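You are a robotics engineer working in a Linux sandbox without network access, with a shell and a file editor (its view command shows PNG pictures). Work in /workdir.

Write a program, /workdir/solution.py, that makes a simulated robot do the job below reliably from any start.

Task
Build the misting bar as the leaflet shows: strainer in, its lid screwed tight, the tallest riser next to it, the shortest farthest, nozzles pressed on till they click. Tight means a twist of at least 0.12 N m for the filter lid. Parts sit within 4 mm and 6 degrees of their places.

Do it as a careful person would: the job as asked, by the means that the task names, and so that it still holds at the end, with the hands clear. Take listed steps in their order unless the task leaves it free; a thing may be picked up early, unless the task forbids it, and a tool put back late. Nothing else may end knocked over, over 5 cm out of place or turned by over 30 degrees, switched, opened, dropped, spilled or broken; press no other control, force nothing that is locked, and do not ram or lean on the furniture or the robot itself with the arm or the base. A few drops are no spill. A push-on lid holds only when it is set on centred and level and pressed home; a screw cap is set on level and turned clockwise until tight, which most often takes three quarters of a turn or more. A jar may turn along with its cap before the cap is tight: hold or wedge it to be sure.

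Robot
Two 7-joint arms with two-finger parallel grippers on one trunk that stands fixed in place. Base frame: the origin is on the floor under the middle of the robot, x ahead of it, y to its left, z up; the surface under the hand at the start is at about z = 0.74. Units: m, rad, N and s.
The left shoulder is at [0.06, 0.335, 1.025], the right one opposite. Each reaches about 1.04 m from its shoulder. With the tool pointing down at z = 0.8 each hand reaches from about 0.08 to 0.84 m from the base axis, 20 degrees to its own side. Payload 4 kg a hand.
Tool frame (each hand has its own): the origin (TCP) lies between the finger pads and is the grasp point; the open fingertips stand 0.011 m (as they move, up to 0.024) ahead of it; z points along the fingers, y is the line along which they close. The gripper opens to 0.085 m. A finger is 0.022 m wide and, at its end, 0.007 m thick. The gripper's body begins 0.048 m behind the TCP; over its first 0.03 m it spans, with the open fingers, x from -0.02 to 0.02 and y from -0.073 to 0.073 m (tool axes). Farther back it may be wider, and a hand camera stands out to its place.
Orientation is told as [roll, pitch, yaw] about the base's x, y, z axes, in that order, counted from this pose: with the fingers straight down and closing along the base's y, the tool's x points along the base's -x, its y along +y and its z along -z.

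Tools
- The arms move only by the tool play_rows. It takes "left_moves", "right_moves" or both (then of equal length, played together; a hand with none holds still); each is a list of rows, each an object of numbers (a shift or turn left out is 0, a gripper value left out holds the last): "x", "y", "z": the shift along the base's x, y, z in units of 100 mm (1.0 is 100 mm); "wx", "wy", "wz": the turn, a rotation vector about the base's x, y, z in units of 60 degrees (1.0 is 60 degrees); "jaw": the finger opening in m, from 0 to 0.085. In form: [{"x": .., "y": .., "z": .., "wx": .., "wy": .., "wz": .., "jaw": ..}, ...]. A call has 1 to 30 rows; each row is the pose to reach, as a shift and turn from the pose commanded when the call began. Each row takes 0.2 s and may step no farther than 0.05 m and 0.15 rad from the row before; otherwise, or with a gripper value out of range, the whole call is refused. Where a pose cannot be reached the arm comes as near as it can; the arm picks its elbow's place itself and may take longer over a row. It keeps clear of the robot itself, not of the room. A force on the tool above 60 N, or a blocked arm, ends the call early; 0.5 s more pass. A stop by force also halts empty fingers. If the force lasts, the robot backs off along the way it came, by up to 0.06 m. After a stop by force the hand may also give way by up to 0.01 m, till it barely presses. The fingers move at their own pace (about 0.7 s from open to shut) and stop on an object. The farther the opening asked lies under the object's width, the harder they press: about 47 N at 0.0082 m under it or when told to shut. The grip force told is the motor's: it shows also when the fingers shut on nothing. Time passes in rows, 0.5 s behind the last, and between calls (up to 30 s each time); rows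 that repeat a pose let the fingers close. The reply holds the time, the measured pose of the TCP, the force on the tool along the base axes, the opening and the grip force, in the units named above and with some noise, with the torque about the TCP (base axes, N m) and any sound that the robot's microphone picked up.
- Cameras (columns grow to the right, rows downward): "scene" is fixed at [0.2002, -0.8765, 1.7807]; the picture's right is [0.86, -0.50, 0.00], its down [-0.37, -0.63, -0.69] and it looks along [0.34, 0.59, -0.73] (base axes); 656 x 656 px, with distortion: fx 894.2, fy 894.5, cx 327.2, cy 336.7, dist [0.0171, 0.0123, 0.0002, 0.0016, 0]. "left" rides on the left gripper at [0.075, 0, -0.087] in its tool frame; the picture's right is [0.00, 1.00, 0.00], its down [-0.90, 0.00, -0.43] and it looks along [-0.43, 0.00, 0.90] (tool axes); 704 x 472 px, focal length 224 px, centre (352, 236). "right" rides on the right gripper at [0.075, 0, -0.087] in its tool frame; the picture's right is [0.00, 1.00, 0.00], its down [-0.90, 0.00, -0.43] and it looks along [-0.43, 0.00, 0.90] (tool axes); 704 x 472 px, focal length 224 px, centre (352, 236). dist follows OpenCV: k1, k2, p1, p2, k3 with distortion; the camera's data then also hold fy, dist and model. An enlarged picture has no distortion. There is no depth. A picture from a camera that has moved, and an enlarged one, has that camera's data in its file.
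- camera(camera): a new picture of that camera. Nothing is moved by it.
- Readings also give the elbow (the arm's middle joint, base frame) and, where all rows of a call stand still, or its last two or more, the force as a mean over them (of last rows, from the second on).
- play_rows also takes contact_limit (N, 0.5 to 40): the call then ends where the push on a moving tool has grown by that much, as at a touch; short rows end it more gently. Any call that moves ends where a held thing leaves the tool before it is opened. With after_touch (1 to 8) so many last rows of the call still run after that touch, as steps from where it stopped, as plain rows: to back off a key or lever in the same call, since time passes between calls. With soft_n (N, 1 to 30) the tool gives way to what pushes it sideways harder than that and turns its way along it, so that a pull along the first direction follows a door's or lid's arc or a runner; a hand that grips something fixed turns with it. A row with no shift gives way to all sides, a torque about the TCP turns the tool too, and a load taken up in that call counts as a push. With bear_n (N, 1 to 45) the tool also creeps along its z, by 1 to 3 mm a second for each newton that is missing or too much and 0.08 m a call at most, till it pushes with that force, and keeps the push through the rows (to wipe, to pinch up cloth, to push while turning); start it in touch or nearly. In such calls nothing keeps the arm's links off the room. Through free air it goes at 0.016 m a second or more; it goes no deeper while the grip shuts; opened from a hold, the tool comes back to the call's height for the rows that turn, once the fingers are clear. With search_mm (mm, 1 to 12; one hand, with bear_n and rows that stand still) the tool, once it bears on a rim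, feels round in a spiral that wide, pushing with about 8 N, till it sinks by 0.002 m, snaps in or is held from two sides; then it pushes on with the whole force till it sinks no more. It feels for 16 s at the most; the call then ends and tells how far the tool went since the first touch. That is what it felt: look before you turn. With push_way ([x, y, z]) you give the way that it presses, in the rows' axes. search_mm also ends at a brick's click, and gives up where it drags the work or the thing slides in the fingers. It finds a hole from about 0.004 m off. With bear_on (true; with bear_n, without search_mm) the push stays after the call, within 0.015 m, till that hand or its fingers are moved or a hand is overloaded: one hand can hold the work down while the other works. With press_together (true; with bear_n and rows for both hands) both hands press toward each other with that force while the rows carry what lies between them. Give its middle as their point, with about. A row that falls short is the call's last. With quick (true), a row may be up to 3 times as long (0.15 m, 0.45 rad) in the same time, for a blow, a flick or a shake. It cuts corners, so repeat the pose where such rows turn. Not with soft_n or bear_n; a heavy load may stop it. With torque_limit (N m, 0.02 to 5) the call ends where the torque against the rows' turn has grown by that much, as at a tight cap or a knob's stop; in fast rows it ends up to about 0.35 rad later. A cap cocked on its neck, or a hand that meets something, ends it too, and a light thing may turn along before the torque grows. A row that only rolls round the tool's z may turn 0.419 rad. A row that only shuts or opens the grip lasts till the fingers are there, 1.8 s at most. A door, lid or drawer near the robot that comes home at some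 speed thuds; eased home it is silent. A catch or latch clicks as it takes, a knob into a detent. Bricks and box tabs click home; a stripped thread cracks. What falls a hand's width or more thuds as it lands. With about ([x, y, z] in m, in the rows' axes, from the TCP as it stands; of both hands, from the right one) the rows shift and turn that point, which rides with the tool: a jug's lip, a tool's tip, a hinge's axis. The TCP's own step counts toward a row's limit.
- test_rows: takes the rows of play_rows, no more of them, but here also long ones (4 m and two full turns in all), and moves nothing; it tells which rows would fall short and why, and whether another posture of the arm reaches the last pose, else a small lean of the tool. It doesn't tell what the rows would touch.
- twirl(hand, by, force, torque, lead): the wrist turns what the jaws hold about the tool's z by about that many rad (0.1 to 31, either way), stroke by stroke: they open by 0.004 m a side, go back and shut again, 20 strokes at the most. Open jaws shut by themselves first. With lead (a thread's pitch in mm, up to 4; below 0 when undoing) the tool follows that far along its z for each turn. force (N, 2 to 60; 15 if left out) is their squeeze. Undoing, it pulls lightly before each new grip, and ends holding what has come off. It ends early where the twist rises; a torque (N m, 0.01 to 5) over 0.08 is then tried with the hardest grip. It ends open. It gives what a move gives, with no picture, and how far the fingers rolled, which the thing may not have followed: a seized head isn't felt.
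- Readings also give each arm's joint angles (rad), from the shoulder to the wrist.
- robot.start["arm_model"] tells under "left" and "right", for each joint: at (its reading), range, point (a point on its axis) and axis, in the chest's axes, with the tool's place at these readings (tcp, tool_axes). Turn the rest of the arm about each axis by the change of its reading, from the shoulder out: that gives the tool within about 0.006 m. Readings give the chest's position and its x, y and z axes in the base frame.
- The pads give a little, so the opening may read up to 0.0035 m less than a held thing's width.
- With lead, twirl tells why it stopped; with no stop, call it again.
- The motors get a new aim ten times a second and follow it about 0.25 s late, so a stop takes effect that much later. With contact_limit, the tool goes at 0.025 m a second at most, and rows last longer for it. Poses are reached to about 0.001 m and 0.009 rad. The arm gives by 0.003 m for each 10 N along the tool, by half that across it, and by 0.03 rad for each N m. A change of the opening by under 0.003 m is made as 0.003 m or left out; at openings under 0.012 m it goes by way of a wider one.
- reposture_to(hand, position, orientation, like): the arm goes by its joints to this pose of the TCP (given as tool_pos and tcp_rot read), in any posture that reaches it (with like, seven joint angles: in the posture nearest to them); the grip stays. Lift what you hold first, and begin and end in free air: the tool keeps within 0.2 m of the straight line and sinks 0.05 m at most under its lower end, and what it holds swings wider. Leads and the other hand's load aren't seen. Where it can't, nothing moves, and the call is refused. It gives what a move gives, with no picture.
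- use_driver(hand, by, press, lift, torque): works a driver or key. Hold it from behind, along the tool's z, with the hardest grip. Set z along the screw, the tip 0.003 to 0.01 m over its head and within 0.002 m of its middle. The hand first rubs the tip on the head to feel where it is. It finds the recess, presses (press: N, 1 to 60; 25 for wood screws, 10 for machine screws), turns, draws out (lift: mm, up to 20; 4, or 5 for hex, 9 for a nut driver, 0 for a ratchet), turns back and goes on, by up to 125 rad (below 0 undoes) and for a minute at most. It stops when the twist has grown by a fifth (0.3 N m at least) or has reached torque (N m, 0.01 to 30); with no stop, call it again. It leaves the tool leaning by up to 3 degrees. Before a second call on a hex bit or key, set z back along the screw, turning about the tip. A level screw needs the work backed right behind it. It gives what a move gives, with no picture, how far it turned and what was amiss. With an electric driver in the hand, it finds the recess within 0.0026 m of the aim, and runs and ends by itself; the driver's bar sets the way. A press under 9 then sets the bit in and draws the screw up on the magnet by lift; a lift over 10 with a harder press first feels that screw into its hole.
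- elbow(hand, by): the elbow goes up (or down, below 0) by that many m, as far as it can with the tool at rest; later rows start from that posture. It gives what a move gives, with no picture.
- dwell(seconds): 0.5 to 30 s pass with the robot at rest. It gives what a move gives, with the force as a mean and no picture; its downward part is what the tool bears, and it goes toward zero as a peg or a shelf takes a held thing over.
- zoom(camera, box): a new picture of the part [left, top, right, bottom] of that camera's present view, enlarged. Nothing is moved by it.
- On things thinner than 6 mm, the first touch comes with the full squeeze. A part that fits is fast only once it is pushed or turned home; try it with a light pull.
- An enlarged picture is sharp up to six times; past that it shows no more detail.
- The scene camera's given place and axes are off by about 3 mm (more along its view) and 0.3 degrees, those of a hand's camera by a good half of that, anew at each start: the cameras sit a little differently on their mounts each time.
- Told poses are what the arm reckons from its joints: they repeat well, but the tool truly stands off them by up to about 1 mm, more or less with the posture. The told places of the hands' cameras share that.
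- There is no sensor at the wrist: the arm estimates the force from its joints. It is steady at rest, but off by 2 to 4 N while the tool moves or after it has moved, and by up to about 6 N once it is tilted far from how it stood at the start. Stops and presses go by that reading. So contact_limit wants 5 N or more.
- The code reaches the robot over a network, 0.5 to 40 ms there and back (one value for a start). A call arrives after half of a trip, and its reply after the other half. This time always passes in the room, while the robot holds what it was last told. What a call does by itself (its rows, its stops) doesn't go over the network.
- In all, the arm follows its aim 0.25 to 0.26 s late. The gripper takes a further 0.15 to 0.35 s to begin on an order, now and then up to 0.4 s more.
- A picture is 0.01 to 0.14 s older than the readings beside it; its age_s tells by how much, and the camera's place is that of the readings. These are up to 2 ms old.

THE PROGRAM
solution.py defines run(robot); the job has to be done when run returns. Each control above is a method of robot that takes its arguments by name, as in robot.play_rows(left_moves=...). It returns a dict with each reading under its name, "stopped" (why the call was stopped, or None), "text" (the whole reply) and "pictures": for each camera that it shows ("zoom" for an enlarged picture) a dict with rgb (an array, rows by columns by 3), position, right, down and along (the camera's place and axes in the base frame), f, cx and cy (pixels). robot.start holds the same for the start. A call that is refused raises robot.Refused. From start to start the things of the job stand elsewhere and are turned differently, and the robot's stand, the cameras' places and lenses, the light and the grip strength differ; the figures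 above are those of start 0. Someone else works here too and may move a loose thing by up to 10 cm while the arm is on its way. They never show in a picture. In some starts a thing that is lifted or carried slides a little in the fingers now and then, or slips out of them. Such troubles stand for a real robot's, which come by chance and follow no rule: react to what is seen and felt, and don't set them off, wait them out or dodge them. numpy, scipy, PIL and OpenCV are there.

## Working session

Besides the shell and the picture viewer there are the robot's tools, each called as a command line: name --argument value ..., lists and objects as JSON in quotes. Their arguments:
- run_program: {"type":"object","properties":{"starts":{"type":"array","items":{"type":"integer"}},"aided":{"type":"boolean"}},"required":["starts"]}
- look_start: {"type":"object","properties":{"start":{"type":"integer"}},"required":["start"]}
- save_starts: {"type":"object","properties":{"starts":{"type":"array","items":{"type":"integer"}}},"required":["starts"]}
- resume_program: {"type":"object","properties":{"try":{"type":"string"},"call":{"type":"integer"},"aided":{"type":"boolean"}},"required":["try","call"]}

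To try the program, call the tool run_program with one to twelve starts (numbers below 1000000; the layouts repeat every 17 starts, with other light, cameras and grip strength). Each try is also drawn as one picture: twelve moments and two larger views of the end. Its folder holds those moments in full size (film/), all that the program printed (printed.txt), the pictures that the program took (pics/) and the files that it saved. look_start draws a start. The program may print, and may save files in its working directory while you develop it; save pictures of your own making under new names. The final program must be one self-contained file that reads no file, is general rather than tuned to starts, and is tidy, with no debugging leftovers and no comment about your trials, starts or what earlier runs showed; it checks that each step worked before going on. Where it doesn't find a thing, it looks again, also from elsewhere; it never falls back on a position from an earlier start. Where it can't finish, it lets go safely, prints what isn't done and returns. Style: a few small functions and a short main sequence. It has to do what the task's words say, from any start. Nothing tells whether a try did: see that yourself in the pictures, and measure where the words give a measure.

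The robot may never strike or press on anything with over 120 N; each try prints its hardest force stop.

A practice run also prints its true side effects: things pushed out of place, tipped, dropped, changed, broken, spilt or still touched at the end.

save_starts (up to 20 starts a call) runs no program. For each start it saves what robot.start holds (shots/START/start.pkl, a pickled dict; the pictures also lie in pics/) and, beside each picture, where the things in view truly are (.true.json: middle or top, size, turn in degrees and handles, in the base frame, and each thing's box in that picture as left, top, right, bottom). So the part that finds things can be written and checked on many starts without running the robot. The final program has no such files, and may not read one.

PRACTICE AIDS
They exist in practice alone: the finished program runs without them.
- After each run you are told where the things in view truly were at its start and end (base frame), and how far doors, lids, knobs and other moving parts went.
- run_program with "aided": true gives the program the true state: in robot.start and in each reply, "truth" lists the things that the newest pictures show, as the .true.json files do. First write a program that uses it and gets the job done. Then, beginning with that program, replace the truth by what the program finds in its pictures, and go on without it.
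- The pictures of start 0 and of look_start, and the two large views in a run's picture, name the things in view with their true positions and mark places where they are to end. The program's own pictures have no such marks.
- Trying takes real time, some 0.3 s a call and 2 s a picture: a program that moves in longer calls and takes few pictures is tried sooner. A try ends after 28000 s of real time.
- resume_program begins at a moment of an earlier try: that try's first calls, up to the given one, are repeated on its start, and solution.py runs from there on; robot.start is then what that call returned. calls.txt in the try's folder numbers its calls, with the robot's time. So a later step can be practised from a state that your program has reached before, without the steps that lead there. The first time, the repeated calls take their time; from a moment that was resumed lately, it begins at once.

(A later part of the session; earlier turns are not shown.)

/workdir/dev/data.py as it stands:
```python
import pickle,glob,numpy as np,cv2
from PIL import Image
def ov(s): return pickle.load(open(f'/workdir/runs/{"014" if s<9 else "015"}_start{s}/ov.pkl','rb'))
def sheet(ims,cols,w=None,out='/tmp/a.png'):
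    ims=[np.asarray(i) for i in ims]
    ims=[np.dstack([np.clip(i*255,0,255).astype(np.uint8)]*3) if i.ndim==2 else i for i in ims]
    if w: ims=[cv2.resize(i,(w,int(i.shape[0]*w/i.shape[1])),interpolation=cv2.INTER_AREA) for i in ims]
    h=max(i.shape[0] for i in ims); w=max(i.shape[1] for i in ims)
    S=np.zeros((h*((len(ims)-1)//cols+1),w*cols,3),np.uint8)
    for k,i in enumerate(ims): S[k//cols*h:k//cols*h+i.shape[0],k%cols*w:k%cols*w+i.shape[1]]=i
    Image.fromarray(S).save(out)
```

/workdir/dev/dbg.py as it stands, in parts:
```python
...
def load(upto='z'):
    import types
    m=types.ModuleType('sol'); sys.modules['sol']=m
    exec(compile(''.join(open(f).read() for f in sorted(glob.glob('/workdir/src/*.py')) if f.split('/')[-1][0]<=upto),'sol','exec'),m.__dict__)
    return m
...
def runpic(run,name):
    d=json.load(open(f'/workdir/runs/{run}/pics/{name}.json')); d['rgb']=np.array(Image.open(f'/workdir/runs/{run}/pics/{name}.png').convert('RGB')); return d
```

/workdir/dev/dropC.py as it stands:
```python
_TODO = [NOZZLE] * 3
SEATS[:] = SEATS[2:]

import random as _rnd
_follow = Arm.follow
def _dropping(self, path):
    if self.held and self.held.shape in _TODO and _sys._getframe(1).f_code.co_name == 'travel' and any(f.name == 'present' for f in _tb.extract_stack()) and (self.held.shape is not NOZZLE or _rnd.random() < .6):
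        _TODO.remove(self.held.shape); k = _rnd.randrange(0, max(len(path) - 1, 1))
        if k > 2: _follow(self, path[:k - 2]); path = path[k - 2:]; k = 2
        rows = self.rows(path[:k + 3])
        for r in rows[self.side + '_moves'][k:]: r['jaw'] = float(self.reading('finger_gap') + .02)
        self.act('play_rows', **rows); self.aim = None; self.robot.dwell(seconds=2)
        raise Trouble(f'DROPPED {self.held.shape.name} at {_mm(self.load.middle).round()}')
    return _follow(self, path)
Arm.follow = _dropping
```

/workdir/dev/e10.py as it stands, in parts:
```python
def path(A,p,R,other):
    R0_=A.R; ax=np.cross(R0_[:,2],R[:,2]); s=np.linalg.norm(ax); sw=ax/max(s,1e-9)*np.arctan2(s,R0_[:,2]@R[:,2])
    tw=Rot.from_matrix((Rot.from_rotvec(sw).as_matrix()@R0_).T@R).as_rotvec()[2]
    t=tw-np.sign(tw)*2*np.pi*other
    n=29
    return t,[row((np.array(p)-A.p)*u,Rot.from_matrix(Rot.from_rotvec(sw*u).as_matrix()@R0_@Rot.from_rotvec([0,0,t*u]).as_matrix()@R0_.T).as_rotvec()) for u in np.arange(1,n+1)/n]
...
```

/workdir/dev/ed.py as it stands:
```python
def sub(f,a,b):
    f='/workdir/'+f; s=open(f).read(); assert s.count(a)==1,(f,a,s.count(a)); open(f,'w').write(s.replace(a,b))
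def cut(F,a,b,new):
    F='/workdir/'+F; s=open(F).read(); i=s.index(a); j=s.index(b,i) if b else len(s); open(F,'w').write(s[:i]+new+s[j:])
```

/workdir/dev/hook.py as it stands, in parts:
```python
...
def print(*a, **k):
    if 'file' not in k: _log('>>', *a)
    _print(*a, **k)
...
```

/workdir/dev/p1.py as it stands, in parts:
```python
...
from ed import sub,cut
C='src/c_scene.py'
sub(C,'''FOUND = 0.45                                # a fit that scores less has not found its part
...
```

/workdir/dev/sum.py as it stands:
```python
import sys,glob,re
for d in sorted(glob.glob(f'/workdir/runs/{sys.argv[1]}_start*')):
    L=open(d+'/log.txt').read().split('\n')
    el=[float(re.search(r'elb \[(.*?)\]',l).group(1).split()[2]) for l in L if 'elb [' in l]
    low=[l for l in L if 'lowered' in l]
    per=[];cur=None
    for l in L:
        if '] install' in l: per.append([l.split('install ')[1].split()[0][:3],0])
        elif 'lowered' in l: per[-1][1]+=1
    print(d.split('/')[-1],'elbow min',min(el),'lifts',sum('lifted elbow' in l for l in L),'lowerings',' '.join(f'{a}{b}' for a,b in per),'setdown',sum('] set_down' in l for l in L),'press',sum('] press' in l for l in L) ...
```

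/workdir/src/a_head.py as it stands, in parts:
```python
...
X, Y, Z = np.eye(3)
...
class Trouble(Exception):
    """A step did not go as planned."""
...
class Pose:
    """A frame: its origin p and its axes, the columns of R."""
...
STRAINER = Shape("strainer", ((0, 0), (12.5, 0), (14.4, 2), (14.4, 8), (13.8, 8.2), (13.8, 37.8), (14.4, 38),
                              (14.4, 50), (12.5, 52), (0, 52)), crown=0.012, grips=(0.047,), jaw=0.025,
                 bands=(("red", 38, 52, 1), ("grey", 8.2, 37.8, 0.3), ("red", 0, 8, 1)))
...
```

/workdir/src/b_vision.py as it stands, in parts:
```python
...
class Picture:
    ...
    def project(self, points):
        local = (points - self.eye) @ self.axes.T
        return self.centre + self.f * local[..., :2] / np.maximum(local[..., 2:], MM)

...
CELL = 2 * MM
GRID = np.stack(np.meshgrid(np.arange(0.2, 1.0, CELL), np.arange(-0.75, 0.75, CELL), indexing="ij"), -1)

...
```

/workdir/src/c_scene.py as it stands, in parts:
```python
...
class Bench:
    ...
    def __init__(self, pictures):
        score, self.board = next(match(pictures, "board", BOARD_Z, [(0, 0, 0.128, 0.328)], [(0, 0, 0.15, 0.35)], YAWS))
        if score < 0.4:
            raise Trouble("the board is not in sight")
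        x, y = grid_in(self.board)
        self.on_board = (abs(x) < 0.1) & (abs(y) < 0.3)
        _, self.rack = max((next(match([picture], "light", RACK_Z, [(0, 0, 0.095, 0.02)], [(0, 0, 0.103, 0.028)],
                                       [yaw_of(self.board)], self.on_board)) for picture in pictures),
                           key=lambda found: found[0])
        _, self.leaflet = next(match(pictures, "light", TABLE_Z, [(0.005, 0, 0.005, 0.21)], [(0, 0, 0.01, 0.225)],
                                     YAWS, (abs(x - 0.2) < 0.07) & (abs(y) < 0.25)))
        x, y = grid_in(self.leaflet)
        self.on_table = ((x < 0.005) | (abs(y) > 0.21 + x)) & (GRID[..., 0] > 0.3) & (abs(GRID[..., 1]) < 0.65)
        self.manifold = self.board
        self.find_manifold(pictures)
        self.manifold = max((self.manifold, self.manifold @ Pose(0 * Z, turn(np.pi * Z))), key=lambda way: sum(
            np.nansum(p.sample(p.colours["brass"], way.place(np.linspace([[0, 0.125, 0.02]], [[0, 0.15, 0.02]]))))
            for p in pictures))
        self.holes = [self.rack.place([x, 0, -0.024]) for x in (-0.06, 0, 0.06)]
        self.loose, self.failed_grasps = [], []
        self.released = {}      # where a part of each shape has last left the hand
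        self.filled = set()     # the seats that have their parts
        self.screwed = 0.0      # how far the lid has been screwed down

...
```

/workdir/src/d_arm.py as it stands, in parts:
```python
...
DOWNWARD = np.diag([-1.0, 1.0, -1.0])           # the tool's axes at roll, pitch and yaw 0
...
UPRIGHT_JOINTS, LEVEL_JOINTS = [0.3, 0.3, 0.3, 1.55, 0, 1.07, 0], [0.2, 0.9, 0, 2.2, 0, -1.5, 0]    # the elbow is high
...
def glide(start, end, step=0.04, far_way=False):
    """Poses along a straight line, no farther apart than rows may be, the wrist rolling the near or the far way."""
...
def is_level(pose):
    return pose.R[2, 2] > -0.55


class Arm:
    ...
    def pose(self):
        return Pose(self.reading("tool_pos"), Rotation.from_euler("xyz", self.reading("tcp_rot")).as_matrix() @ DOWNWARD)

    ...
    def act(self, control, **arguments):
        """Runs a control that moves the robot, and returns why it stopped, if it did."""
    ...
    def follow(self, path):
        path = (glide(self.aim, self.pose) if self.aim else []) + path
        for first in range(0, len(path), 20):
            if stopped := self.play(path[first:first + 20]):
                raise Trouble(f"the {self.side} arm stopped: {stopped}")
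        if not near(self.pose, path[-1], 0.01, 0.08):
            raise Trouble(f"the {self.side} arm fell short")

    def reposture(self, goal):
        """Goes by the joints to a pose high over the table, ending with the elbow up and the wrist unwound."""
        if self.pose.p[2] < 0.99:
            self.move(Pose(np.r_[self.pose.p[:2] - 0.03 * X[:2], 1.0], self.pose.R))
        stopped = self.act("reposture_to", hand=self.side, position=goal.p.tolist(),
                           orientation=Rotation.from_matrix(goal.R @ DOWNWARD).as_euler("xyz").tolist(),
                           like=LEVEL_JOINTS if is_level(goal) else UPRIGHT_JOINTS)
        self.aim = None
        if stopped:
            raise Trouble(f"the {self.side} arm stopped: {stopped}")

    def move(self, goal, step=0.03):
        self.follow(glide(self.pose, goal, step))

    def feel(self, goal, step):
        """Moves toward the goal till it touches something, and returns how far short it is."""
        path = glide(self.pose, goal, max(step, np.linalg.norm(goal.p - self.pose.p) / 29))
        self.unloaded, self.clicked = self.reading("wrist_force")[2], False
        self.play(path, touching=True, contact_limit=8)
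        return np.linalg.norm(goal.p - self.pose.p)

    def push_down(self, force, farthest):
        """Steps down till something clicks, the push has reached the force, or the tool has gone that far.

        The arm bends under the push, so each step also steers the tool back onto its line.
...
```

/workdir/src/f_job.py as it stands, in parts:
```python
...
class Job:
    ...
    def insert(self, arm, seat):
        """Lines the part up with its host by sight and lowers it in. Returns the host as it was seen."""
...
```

run_program --starts '[1,14,18,31]' --aided true

```text
start 1: the program ran to its end; ended at 489 s after 359 calls; force stops 0; side effects: none; picture: runs/036_start1/film.png
truly, at the start (base frame, m): strainer middle [0.503, 0.223, 0.755], turned -95.0 degrees; tall riser middle [0.68, -0.217, 0.827], turned -90.0 degrees; medium riser middle [0.74, -0.217, 0.812], turned -90.0 degrees; short riser middle [0.62, -0.217, 0.797], turned -90.0 degrees; filter lid middle [0.728, 0.301, 0.769], turned 52.0 degrees; mist nozzle middle [0.584, -0.264, 0.762], turned 47.0 degrees; mist nozzle middle [0.686, -0.312, 0.762], turned 17.0 degrees; mist nozzle middle [0.728, -0.279, 0.762], turned 50.0 degrees; mist manifold middle [0.68, 0.0, 0.789], turned -90.0 degrees; green potting board middle [0.67, -0.002, 0.76], turned -90.0 degrees
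truly, at the end (base frame, m): strainer middle [0.484, 0.26, 0.754], turned 84.0 degrees; tall riser middle [0.68, -0.217, 0.827], turned -90.0 degrees; medium riser middle [0.74, -0.217, 0.812], turned -90.0 degrees; short riser middle [0.62, -0.217, 0.797], turned -90.0 degrees; filter lid middle [0.728, 0.301, 0.769], turned 52.0 degrees; mist nozzle middle [0.584, -0.264, 0.762], turned 47.0 degrees; mist nozzle middle [0.686, -0.312, 0.762], turned 17.0 degrees; mist nozzle middle [0.728, -0.279, 0.762], turned 50.0 degrees; mist manifold middle [0.68, 0.0, 0.789], turned -90.0 degrees; green potting board middle [0.67, -0.002, 0.76], turned -90.0 degrees
light 29.2/18 ok; firm  hand): the held thing left the tool; th; light 28.8/17 ok; firm 28.8/44 ok; light 29.2/17 ok; firm 28.4/44 ok; light 29.2/17 ok; firm 28.8/45 ok; light 28.8/17 ok; firm 28.8/45 ok; light 28.4/6 ok; firm 28.4/44 ok

start 14: the program ran to its end; ended at 469 s after 329 calls; force stops 0; side effects: none; picture: runs/036_start14/film.png
truly, at the start (base frame, m): strainer middle [0.454, 0.253, 0.754], turned -97.0 degrees; tall riser middle [0.63, -0.167, 0.827], turned -90.0 degrees; medium riser middle [0.69, -0.167, 0.812], turned -90.0 degrees; short riser middle [0.57, -0.167, 0.797], turned -90.0 degrees; filter lid middle [0.687, 0.302, 0.769], turned -23.0 degrees; mist nozzle middle [0.567, -0.207, 0.762], turned -23.0 degrees; mist nozzle middle [0.71, -0.299, 0.751], turned 100.0 degrees; mist nozzle middle [0.79, -0.217, 0.751], turned -153.0 degrees; mist manifold middle [0.63, 0.05, 0.789], turned -90.0 degrees; green potting board middle [0.62, 0.048, 0.76], turned -90.0 degrees
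truly, at the end (base frame, m): strainer middle [0.433, 0.201, 0.755], turned 89.0 degrees; tall riser middle [0.63, -0.167, 0.827], turned -90.0 degrees; medium riser middle [0.69, -0.167, 0.812], turned -90.0 degrees; short riser middle [0.57, -0.167, 0.797], turned -90.0 degrees; filter lid middle [0.687, 0.302, 0.769], turned -23.0 degrees; mist nozzle middle [0.567, -0.207, 0.762], turned -23.0 degrees; mist nozzle middle [0.71, -0.299, 0.751], turned 100.0 degrees; mist nozzle middle [0.79, -0.217, 0.751], turned -153.0 degrees; mist manifold middle [0.63, 0.05, 0.789], turned -90.0 degrees; green potting board middle [0.62, 0.048, 0.76], turned -90.0 degrees; misting bar leaflet middle [0.881, 0.066, 0.873], turned -91.0 degrees
light 28.8/18 ok; firm 28.8/41 ok; light 29.2/19 ok; firm 29.2/41 ok; light  hand): the held thing left the tool; th; firm  hand): the held thing left the tool; th; light 28.8/18 ok; firm 29.2/41 ok; light 29.2/19 ok; firm 28.8/41 ok; light 28.8/19 ok; firm 28.8/41 ok

start 18: the program crashed; ended at 8 s after 4 calls; force stops 0; side effects: none; picture: runs/036_start18/film.png
truly, at the start (base frame, m): strainer middle [0.503, 0.223, 0.755], turned -95.0 degrees; tall riser middle [0.68, -0.217, 0.827], turned -90.0 degrees; medium riser middle [0.74, -0.217, 0.812], turned -90.0 degrees; short riser middle [0.62, -0.217, 0.797], turned -90.0 degrees; filter lid middle [0.728, 0.301, 0.769], turned 52.0 degrees; mist nozzle middle [0.584, -0.264, 0.762], turned 47.0 degrees; mist nozzle middle [0.686, -0.312, 0.762], turned 17.0 degrees; mist nozzle middle [0.728, -0.279, 0.762], turned 50.0 degrees; mist manifold middle [0.68, 0.0, 0.789], turned -90.0 degrees; green potting board middle [0.67, -0.002, 0.76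], turned -90.0 degrees
truly, at the end (base frame, m): strainer middle [0.503, 0.223, 0.755], turned -95.0 degrees; tall riser middle [0.68, -0.217, 0.827], turned -90.0 degrees; medium riser middle [0.74, -0.217, 0.812], turned -90.0 degrees; short riser middle [0.62, -0.217, 0.797], turned -90.0 degrees; filter lid middle [0.728, 0.301, 0.769], turned 52.0 degrees; mist nozzle middle [0.584, -0.264, 0.762], turned 47.0 degrees; mist nozzle middle [0.686, -0.312, 0.762], turned 17.0 degrees; mist nozzle middle [0.728, -0.279, 0.762], turned 50.0 degrees; mist manifold middle [0.68, 0.0, 0.789], turned -90.0 degrees; green potting board middle [0.67, -0.002, 0.76], turned -90.0 degrees
Traceback (most recent call last):
  File "solution.py", line 751, in act
    reply = getattr(self.robot, control)(**arguments)
Refused: it found no way there; nothing moved

The above exception was the direct cause of the following exception:

Traceback (most recent call last):
  File "solution.py", line 1476, in run
    job = Job(robot); _S['job'] = job; job.look_round(); out = []
                                       ~~~~~~~~~~~~~~^^
  File "solution.py", line 1421, in g
    out = f(self, *a, **k)
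  File "solution.py", line 1064, in look_round
    self.go_high(arm, *VIEWS[0])
    ~~~~~~~~~~~~^^^^^^^^^^^^^^^^
  File "solution.py", line 1057, in go_high
    arm.reposture(goal)
    ~~~~~~~~~~~~~^^^^^^
  File "solution.py", line 796, in reposture
    stopped = self.act("reposture_to", hand=self.side, position=goal.p.tolist(),
  File "solution.py", line 1421, in g
    out = f(self, *a, **k)
  File "solution.py", line 1421, in g
    out = f(self, *a, **k)
  File "solution.py", line 753, in act
    raise Trouble(f"{control} was refused: {refusal}") from refusal
<run_path>.Trouble: reposture_to was refused: it found no way there; nothing moved

start 31: the program ran to its end; ended at 353 s after 274 calls; force stops 0; side effects: none; picture: runs/036_start31/film.png
truly, at the start (base frame, m): strainer middle [0.454, 0.253, 0.754], turned -97.0 degrees; tall riser middle [0.63, -0.167, 0.827], turned -90.0 degrees; medium riser middle [0.69, -0.167, 0.812], turned -90.0 degrees; short riser middle [0.57, -0.167, 0.797], turned -90.0 degrees; filter lid middle [0.687, 0.302, 0.769], turned -23.0 degrees; mist nozzle middle [0.567, -0.207, 0.762], turned -23.0 degrees; mist nozzle middle [0.71, -0.299, 0.751], turned 100.0 degrees; mist nozzle middle [0.79, -0.216, 0.751], turned -153.0 degrees; mist manifold middle [0.63, 0.05, 0.789], turned -90.0 degrees; green potting board middle [0.62, 0.048, 0.76], turned -90.0 degrees; misting bar leaflet middle [0.881, 0.067, 0.873], turned -91.0 degrees
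truly, at the end (base frame, m): strainer middle [0.225, 0.271, 0.755], turned 81.0 degrees; tall riser middle [0.63, -0.167, 0.827], turned -90.0 degrees; medium riser middle [0.69, -0.167, 0.812], turned -90.0 degrees; short riser middle [0.57, -0.167, 0.797], turned -90.0 degrees; filter lid middle [0.687, 0.302, 0.769], turned -23.0 degrees; mist nozzle middle [0.567, -0.207, 0.762], turned -23.0 degrees; mist nozzle middle [0.71, -0.299, 0.751], turned 100.0 degrees; mist nozzle middle [0.79, -0.216, 0.751], turned -153.0 degrees
light 29.2/19 ok; firm 28.8/49 ok; light 29.2/19 ok; firm 28.3/49 ok; light 29.2/18 ok; firm 28.3/48 ok; light the strainer is no longer where it was; firm  hand): the held thing left the tool; th; light no strainer is in sight
```

```bash
cd /workdir; ls runs/036_start31/film | tail -3; ls runs/036_start31/pics | grep -v zoom | grep png | tail -5 | tr '\n' ' '; F=$(ls runs/036_start31/pics/*_left.png | tail -1); python3 - $F <<'E'
import sys; sys.path.insert(0,'/workdir/dev')
from dbg import *
S=load('c')
p=S.Picture(runpic('036_start31',sys.argv[1].split('/')[-1][:-4])); print(p.eye)
im=p.rgb.astype(np.uint8).copy()
for x in (.1,.2,.3):
    for y in np.arange(-.4,.7,.1):
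        u=p.project(np.array([x,y,.74])); cv2.circle(im,(int(u[0]),int(u[1])),2,(255,255,0),-1)
sc=np.array(Image.open(sorted(glob.glob('runs/036_start31/film/*'))[10]).convert('RGB'))
sc=cv2.resize(sc,(int(sc.shape[1]*472/sc.shape[0]),472)); 
Image.fromarray(np.hstack([im,sc[:,130:-130]])).save('/tmp/a.png')
E
```

```text
09_251s.png
10_312s.png
11_353s.png
270_left.png 278_right.png 288_right.png 295_right.png 307_right.png [0.431 0.301 1.154]
```

View /tmp/a.png

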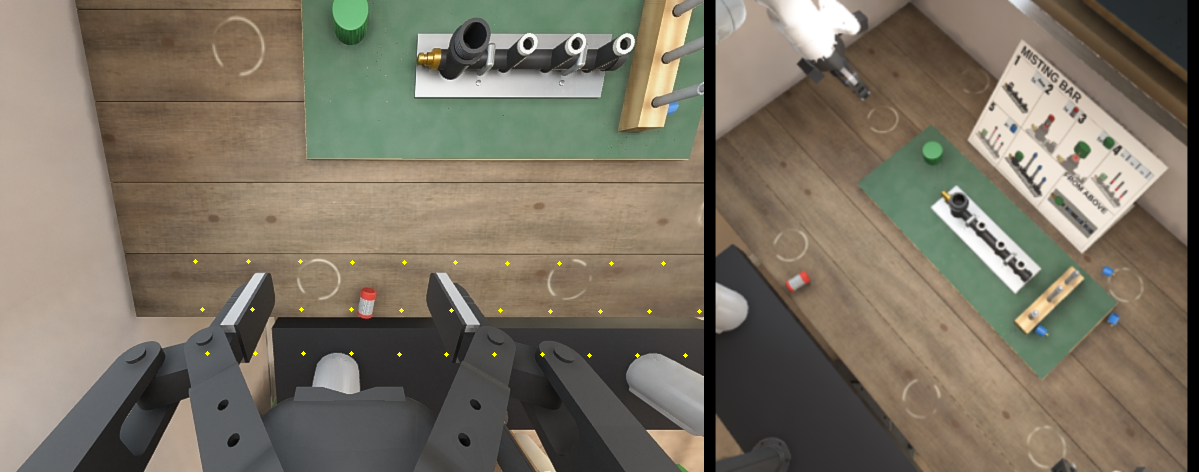

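```bash
cd /workdir; python3 - <<'E'
import sys; sys.path.insert(0,'dev')
from ed import *
sub('src/b_vision.py','np.arange(0.2, 1.0, CELL)','np.arange(0.14, 1.0, CELL)')
sub('src/c_scene.py',''' & (GRID[..., 0] > 0.3) & (abs(GRID[..., 1]) < 0.65)''',''' & (abs(GRID[..., 1] - self.board.p[1]) < 0.69)''')
sub('src/a_head.py','grips=(0.047,), jaw=0.025','grips=(0.047,), jaw=0.023')
cut('src/d_arm.py','    def reposture(','    def move(','''    def reposture(self, goal):
        """Goes by the joints to a pose high over the table, ending with the elbow up and the wrist unwound.

        Where the arm finds no such way, it goes part of the way by rows and tries from there.
        """
        if self.pose.p[2] < 0.99:
            self.move(Pose(np.r_[self.pose.p[:2] - 0.03 * X[:2], 1.0], self.pose.R))
        for _ in range(4):
            try:
                stopped = self.act("reposture_to", hand=self.side, position=goal.p.tolist(),
                                   orientation=Rotation.from_matrix(goal.R @ DOWNWARD).as_euler("xyz").tolist(),
                                   like=LEVEL_JOINTS if is_level(goal) else UPRIGHT_JOINTS)
            except Trouble:
                ways = [glide(self.pose, goal, far_way=far_way) for far_way in (False, True)]
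                path = next(filter(self.can_follow, ways), ways[0])
                self.follow(path[:len(path) // 2 + 1])
                continue
            self.aim = None
            if stopped:
                raise Trouble(f"the {self.side} arm stopped: {stopped}")
            return
        self.move(goal)

''')
E
sh dev/build.sh dropC; cat dev/dropC.py | head -3
```

```text
1500 solution.py
_TODO = [NOZZLE] * 3
SEATS[:] = SEATS[2:]
```

run_program --starts '[18,2,8,11,15,16]' --aided true

```text
start 18: the program ran to its end; ended at 562 s after 431 calls; force stops 0; side effects: none; picture: runs/037_start18/film.png
truly, at the start (base frame, m): strainer middle [0.503, 0.223, 0.755], turned -95.0 degrees; tall riser middle [0.68, -0.217, 0.827], turned -90.0 degrees; medium riser middle [0.74, -0.217, 0.812], turned -90.0 degrees; short riser middle [0.62, -0.217, 0.797], turned -90.0 degrees; filter lid middle [0.728, 0.301, 0.769], turned 52.0 degrees; mist nozzle middle [0.584, -0.264, 0.762], turned 47.0 degrees; mist nozzle middle [0.686, -0.312, 0.762], turned 17.0 degrees; mist nozzle middle [0.728, -0.279, 0.762], turned 50.0 degrees; mist manifold middle [0.68, 0.0, 0.789], turned -90.0 degrees; green potting board middle [0.67, -0.002, 0.76], turned -90.0 degrees
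truly, at the end (base frame, m): strainer middle [0.503, 0.223, 0.755], turned -95.0 degrees; tall riser middle [0.68, 0.013, 0.86], turned -72.0 degrees; medium riser middle [0.68, -0.052, 0.845], turned -79.0 degrees; short riser middle [0.68, -0.117, 0.83], turned -79.0 degrees; filter lid middle [0.728, 0.301, 0.769], turned 52.0 degrees; mist nozzle middle [0.68, 0.013, 0.933], turned 97.0 degrees; mist nozzle middle [0.68, -0.117, 0.873], turned 73.0 degrees; mist nozzle middle [0.68, -0.052, 0.904], turned 67.0 degrees
Trying again: DROPPED nozzle at [ 558. -260. 1036.]
Trying again: DROPPED nozzle at [ 690. -160. 1005.]
Trying again: DROPPED nozzle at [ 560. -182.  899.]
The misting bar is built.

start 2: the program ran to its end; ended at 1116 s after 775 calls; force stops 0; side effects: none; picture: runs/037_start2/film.png
truly, at the start (base frame, m): strainer middle [0.579, 0.22, 0.778], turned -58.0 degrees; tall riser middle [0.68, -0.117, 0.827], turned -90.0 degrees; medium riser middle [0.74, -0.117, 0.812], turned -90.0 degrees; short riser middle [0.62, -0.117, 0.797], turned -90.0 degrees; filter lid middle [0.73, 0.333, 0.769], turned -90.0 degrees; mist nozzle middle [0.658, -0.154, 0.762], turned -103.0 degrees; mist nozzle middle [0.712, -0.157, 0.762], turned -5.0 degrees; mist nozzle middle [0.766, -0.165, 0.762], turned 120.0 degrees; mist manifold middle [0.68, 0.099, 0.789], turned -90.0 degrees; green potting board middle [0.67, 0.098, 0.76], turned -90.0 degrees
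truly, at the end (base frame, m): strainer middle [0.579, 0.22, 0.778], turned -58.0 degrees; tall riser middle [0.68, 0.113, 0.86], turned -68.0 degrees; medium riser middle [0.68, 0.048, 0.845], turned -78.0 degrees; short riser middle [0.68, -0.017, 0.83], turned -84.0 degrees; filter lid middle [0.73, 0.333, 0.769], turned -90.0 degrees; mist nozzle middle [0.68, 0.113, 0.933], turned -142.0 degrees; mist nozzle middle [0.68, -0.017, 0.873], turned -29.0 degrees; mist nozzle middle [0.681, 0.048, 0.904], turned -11.0 degrees
Trying again: the nozzle is no longer where it was
Trying again: DROPPED nozzle at [ 527. -192.  886.]
Trying again: DROPPED nozzle at [707. -88. 960.]
Trying again: the medium riser is not where it was
Trying again: DROPPED nozzle at [712. -82. 950.]
Trying again: no hand can get at the nozzle
Trying again: no hand can get at the nozzle
Trying again: no hand can get at the nozzle
Trying again: no hand can get at the nozzle
Trying again: the nozzle is not to be seen in its seat
Trying again: the left arm is blocked
The misting bar is built.

start 8: the program ran to its end; ended at 1150 s after 825 calls; force stops 0; side effects: mist nozzle on the floor; picture: runs/037_start8/film.png
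truly, at the start (base frame, m): strainer middle [0.578, 0.222, 0.778], turned 63.0 degrees; tall riser middle [0.68, -0.217, 0.827], turned -90.0 degrees; medium riser middle [0.74, -0.217, 0.812], turned -90.0 degrees; short riser middle [0.62, -0.217, 0.797], turned -90.0 degrees; filter lid middle [0.772, 0.283, 0.769], turned -99.0 degrees; mist nozzle middle [0.657, -0.312, 0.762], turned 12.0 degrees; mist nozzle middle [0.68, -0.25, 0.762], turned 4.0 degrees; mist nozzle middle [0.753, -0.323, 0.762], turned -34.0 degrees; mist manifold middle [0.68, 0.0, 0.789], turned -90.0 degrees; green potting board middle [0.67, -0.002, 0.76], turned -90.0 degrees
truly, at the end (base frame, m): strainer middle [0.578, 0.222, 0.778], turned 63.0 degrees; tall riser middle [0.68, 0.013, 0.86], turned -70.0 degrees; medium riser middle [0.68, -0.052, 0.845], turned -82.0 degrees; short riser middle [0.68, -0.117, 0.83], turned -83.0 degrees; filter lid middle [0.772, 0.283, 0.769], turned -99.0 degrees; mist nozzle middle [0.68, -0.052, 0.903], turned -57.0 degrees; mist nozzle middle [0.68, 0.013, 0.933], turned 122.0 degrees
Trying again: the right arm stopped: stopped in row 5 (right hand): the held thing left the tool; the commanded pose is now the measured one
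Trying again: the right arm stopped: stopped in row 16 (right hand): the held thing left the tool; the commanded pose is now the measured one
Trying again: DROPPED nozzle at [ 632. -146. 1029.]
Trying again: DROPPED nozzle at [ 529. -204.  919.]
Trying again: DROPPED nozzle at [ 528. -189.  851.]
Trying again: the nozzle cannot be made out in the hand
Trying again: no nozzle is in sight
Trying again: no nozzle is in sight
Trying again: no nozzle is in sight
Trying again: no nozzle is in sight
Trying again: no nozzle is in sight
Trying again: no nozzle is in sight
Trying again: no nozzle is in sight
Trying again: no nozzle is in sight
Giving up: 8 tries have failed
Not done: nozzle on the short riser

start 11: the program ran to its end; ended at 891 s after 688 calls; force stops 0; side effects: mist nozzle on the floor; picture: runs/037_start11/film.png
truly, at the start (base frame, m): strainer middle [0.65, 0.249, 0.778], turned -175.0 degrees; tall riser middle [0.68, -0.217, 0.827], turned -90.0 degrees; medium riser middle [0.74, -0.217, 0.812], turned -90.0 degrees; short riser middle [0.62, -0.217, 0.797], turned -90.0 degrees; filter lid middle [0.782, 0.293, 0.769], turned -69.0 degrees; mist nozzle middle [0.637, -0.274, 0.762], turned -51.0 degrees; mist nozzle middle [0.629, -0.379, 0.751], turned -144.0 degrees; mist nozzle middle [0.732, -0.343, 0.75], turned -83.0 degrees; mist manifold middle [0.68, 0.0, 0.789], turned -90.0 degrees
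truly, at the end (base frame, m): strainer middle [0.65, 0.249, 0.778], turned -175.0 degrees; tall riser middle [0.68, 0.013, 0.86], turned -71.0 degrees; medium riser middle [0.68, -0.052, 0.845], turned -81.0 degrees; short riser middle [0.68, -0.116, 0.83], turned -82.0 degrees; filter lid middle [0.782, 0.293, 0.769], turned -69.0 degrees; mist nozzle middle [0.68, 0.013, 0.933], turned 68.0 degrees; mist nozzle middle [0.68, -0.052, 0.903], turned 78.0 degrees
Trying again: the right arm stopped: stopped in row 10 (right hand): the held thing left the tool; the commanded pose is now the measured one
Trying again: DROPPED nozzle at [ 575. -267. 1006.]
Trying again: the right arm stopped: stopped in row 20 (right hand): the held thing left the tool; the commanded pose is now the measured one
Trying again: DROPPED nozzle at [ 611. -384.  927.]
Trying again: the nozzle is no longer where it was
Trying again: no nozzle is in sight
Trying again: no nozzle is in sight
Trying again: no nozzle is in sight
Trying again: no nozzle is in sight
Trying again: no nozzle is in sight
Trying again: no nozzle is in sight
Trying again: no nozzle is in sight
Trying again: no nozzle is in sight
Giving up: 8 tries have failed
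Not done: nozzle on the short riser

start 15: the program ran to its end; ended at 548 s after 414 calls; force stops 0; side effects: none; picture: runs/037_start15/film.png
truly, at the start (base frame, m): strainer middle [0.587, 0.225, 0.778], turned -173.0 degrees; tall riser middle [0.63, -0.267, 0.827], turned -90.0 degrees; medium riser middle [0.69, -0.267, 0.812], turned -90.0 degrees; short riser middle [0.57, -0.267, 0.797], turned -90.0 degrees; filter lid middle [0.678, 0.25, 0.769], turned 28.0 degrees; mist nozzle middle [0.56, -0.373, 0.762], turned -174.0 degrees; mist nozzle middle [0.665, -0.417, 0.75], turned -74.0 degrees; mist nozzle middle [0.771, -0.311, 0.75], turned 3.0 degrees; mist manifold middle [0.63, -0.05, 0.789], turned -90.0 degrees; green potting board middle [0.62, -0.052, 0.76], turned -90.0 degrees
truly, at the end (base frame, m): strainer middle [0.587, 0.225, 0.778], turned -173.0 degrees; tall riser middle [0.63, -0.037, 0.86], turned -69.0 degrees; medium riser middle [0.63, -0.102, 0.845], turned -57.0 degrees; short riser middle [0.63, -0.167, 0.83], turned -67.0 degrees; filter lid middle [0.678, 0.25, 0.769], turned 28.0 degrees; mist nozzle middle [0.63, -0.102, 0.903], turned -69.0 degrees; mist nozzle middle [0.63, -0.037, 0.933], turned 12.0 degrees; mist nozzle middle [0.63, -0.167, 0.873], turned -29.0 degrees
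Trying again: DROPPED nozzle at [ 645. -390.  832.]
Trying again: DROPPED nozzle at [ 621. -349.  902.]
Trying again: DROPPED nozzle at [ 603. -326.  882.]
The misting bar is built.

start 16: the program ran to its end; ended at 941 s after 685 calls; force stops 0; side effects: none; picture: runs/037_start16/film.png
truly, at the start (base frame, m): strainer middle [0.552, 0.201, 0.778], turned -139.0 degrees; tall riser middle [0.68, -0.217, 0.827], turned -90.0 degrees; medium riser middle [0.74, -0.217, 0.812], turned -90.0 degrees; short riser middle [0.62, -0.217, 0.797], turned -90.0 degrees; filter lid middle [0.71, 0.273, 0.769], turned -62.0 degrees; mist nozzle middle [0.638, -0.261, 0.762], turned -53.0 degrees; mist nozzle middle [0.682, -0.272, 0.762], turned 146.0 degrees; mist nozzle middle [0.798, -0.275, 0.762], turned 3.0 degrees; mist manifold middle [0.68, -0.001, 0.789], turned -90.0 degrees; green potting board middle [0.67, -0.002, 0.76], turned -90.0 degrees
truly, at the end (base frame, m): strainer middle [0.552, 0.201, 0.778], turned -139.0 degrees; tall riser middle [0.68, 0.013, 0.86], turned -69.0 degrees; medium riser middle [0.68, -0.052, 0.845], turned -82.0 degrees; short riser middle [0.68, -0.117, 0.83], turned -84.0 degrees; filter lid middle [0.71, 0.273, 0.769], turned -62.0 degrees; mist nozzle middle [0.68, -0.052, 0.904], turned 68.0 degrees; mist nozzle middle [0.68, 0.013, 0.933], turned -162.0 degrees
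Trying again: DROPPED nozzle at [ 706. -179.  949.]
Trying again: DROPPED nozzle at [ 506. -207.  821.]
Trying again: DROPPED nozzle at [ 560. -259. 1035.]
Trying again: no nozzle is in sight
Trying again: no nozzle is in sight
Trying again: no nozzle is in sight
Trying again: no nozzle is in sight
Trying again: no nozzle is in sight
Trying again: no nozzle is in sight
Trying again: no nozzle is in sight
Trying again: no nozzle is in sight
Giving up: 8 tries have failed
Not done: nozzle on the short riser
```

```bash
cd /workdir && wc -l src/*.py && python3 dev/sum.py 037 | cut -c1-220 | head -80
```

```text
  203 src/a_head.py
  207 src/b_vision.py
  241 src/c_scene.py
  215 src/d_arm.py
  150 src/e_plan.py
  369 src/f_job.py
 1385 total
037_start11 elbow min 1200.0 lifts 0 lowerings tal1 med1 sho1 noz0 noz0 noz0 noz0 noz2 noz0 noz2 noz0 noz0 noz0 noz0 noz0 noz0 noz0 noz0 setdown 1 press 0 took-no 0 1.2] cpu 123.813269648
037_start15 elbow min 1129.0 lifts 0 lowerings tal1 med1 sho1 noz0 noz0 noz0 noz2 noz2 noz2 setdown 1 press 0 took-no 0 48.3] cpu 85.831185788
037_start16 elbow min 1173.0 lifts 0 lowerings tal1 med1 sho1 noz2 noz0 noz0 noz0 noz2 noz0 noz0 noz0 noz0 noz0 noz0 noz0 noz0 setdown 3 press 0 took-no 0 1.2] cpu 138.339203588
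037_start18 elbow min 1157.0 lifts 0 lowerings tal1 med1 sho1 noz0 noz0 noz0 noz2 noz2 noz2 setdown 1 press 0 took-no 0  562.4] cpu 75.8527247
037_start2 elbow min 1140.0 lifts 0 lowerings tal1 med1 sho1 noz0 noz2 noz0 noz0 noz0 noz0 noz2 noz0 noz0 noz0 noz0 noz2 setdown 4 press 4 took-no 0 5.7] cpu 208.022039198
037_start8 elbow min 1156.0 lifts 0 lowerings tal1 med1 sho1 noz0 noz0 noz0 noz0 noz0 noz0 noz2 noz2 noz0 noz0 noz0 noz0 noz0 noz0 noz0 noz0 setdown 3 press 1 took-no 0 0.0] cpu 161.442943725
```

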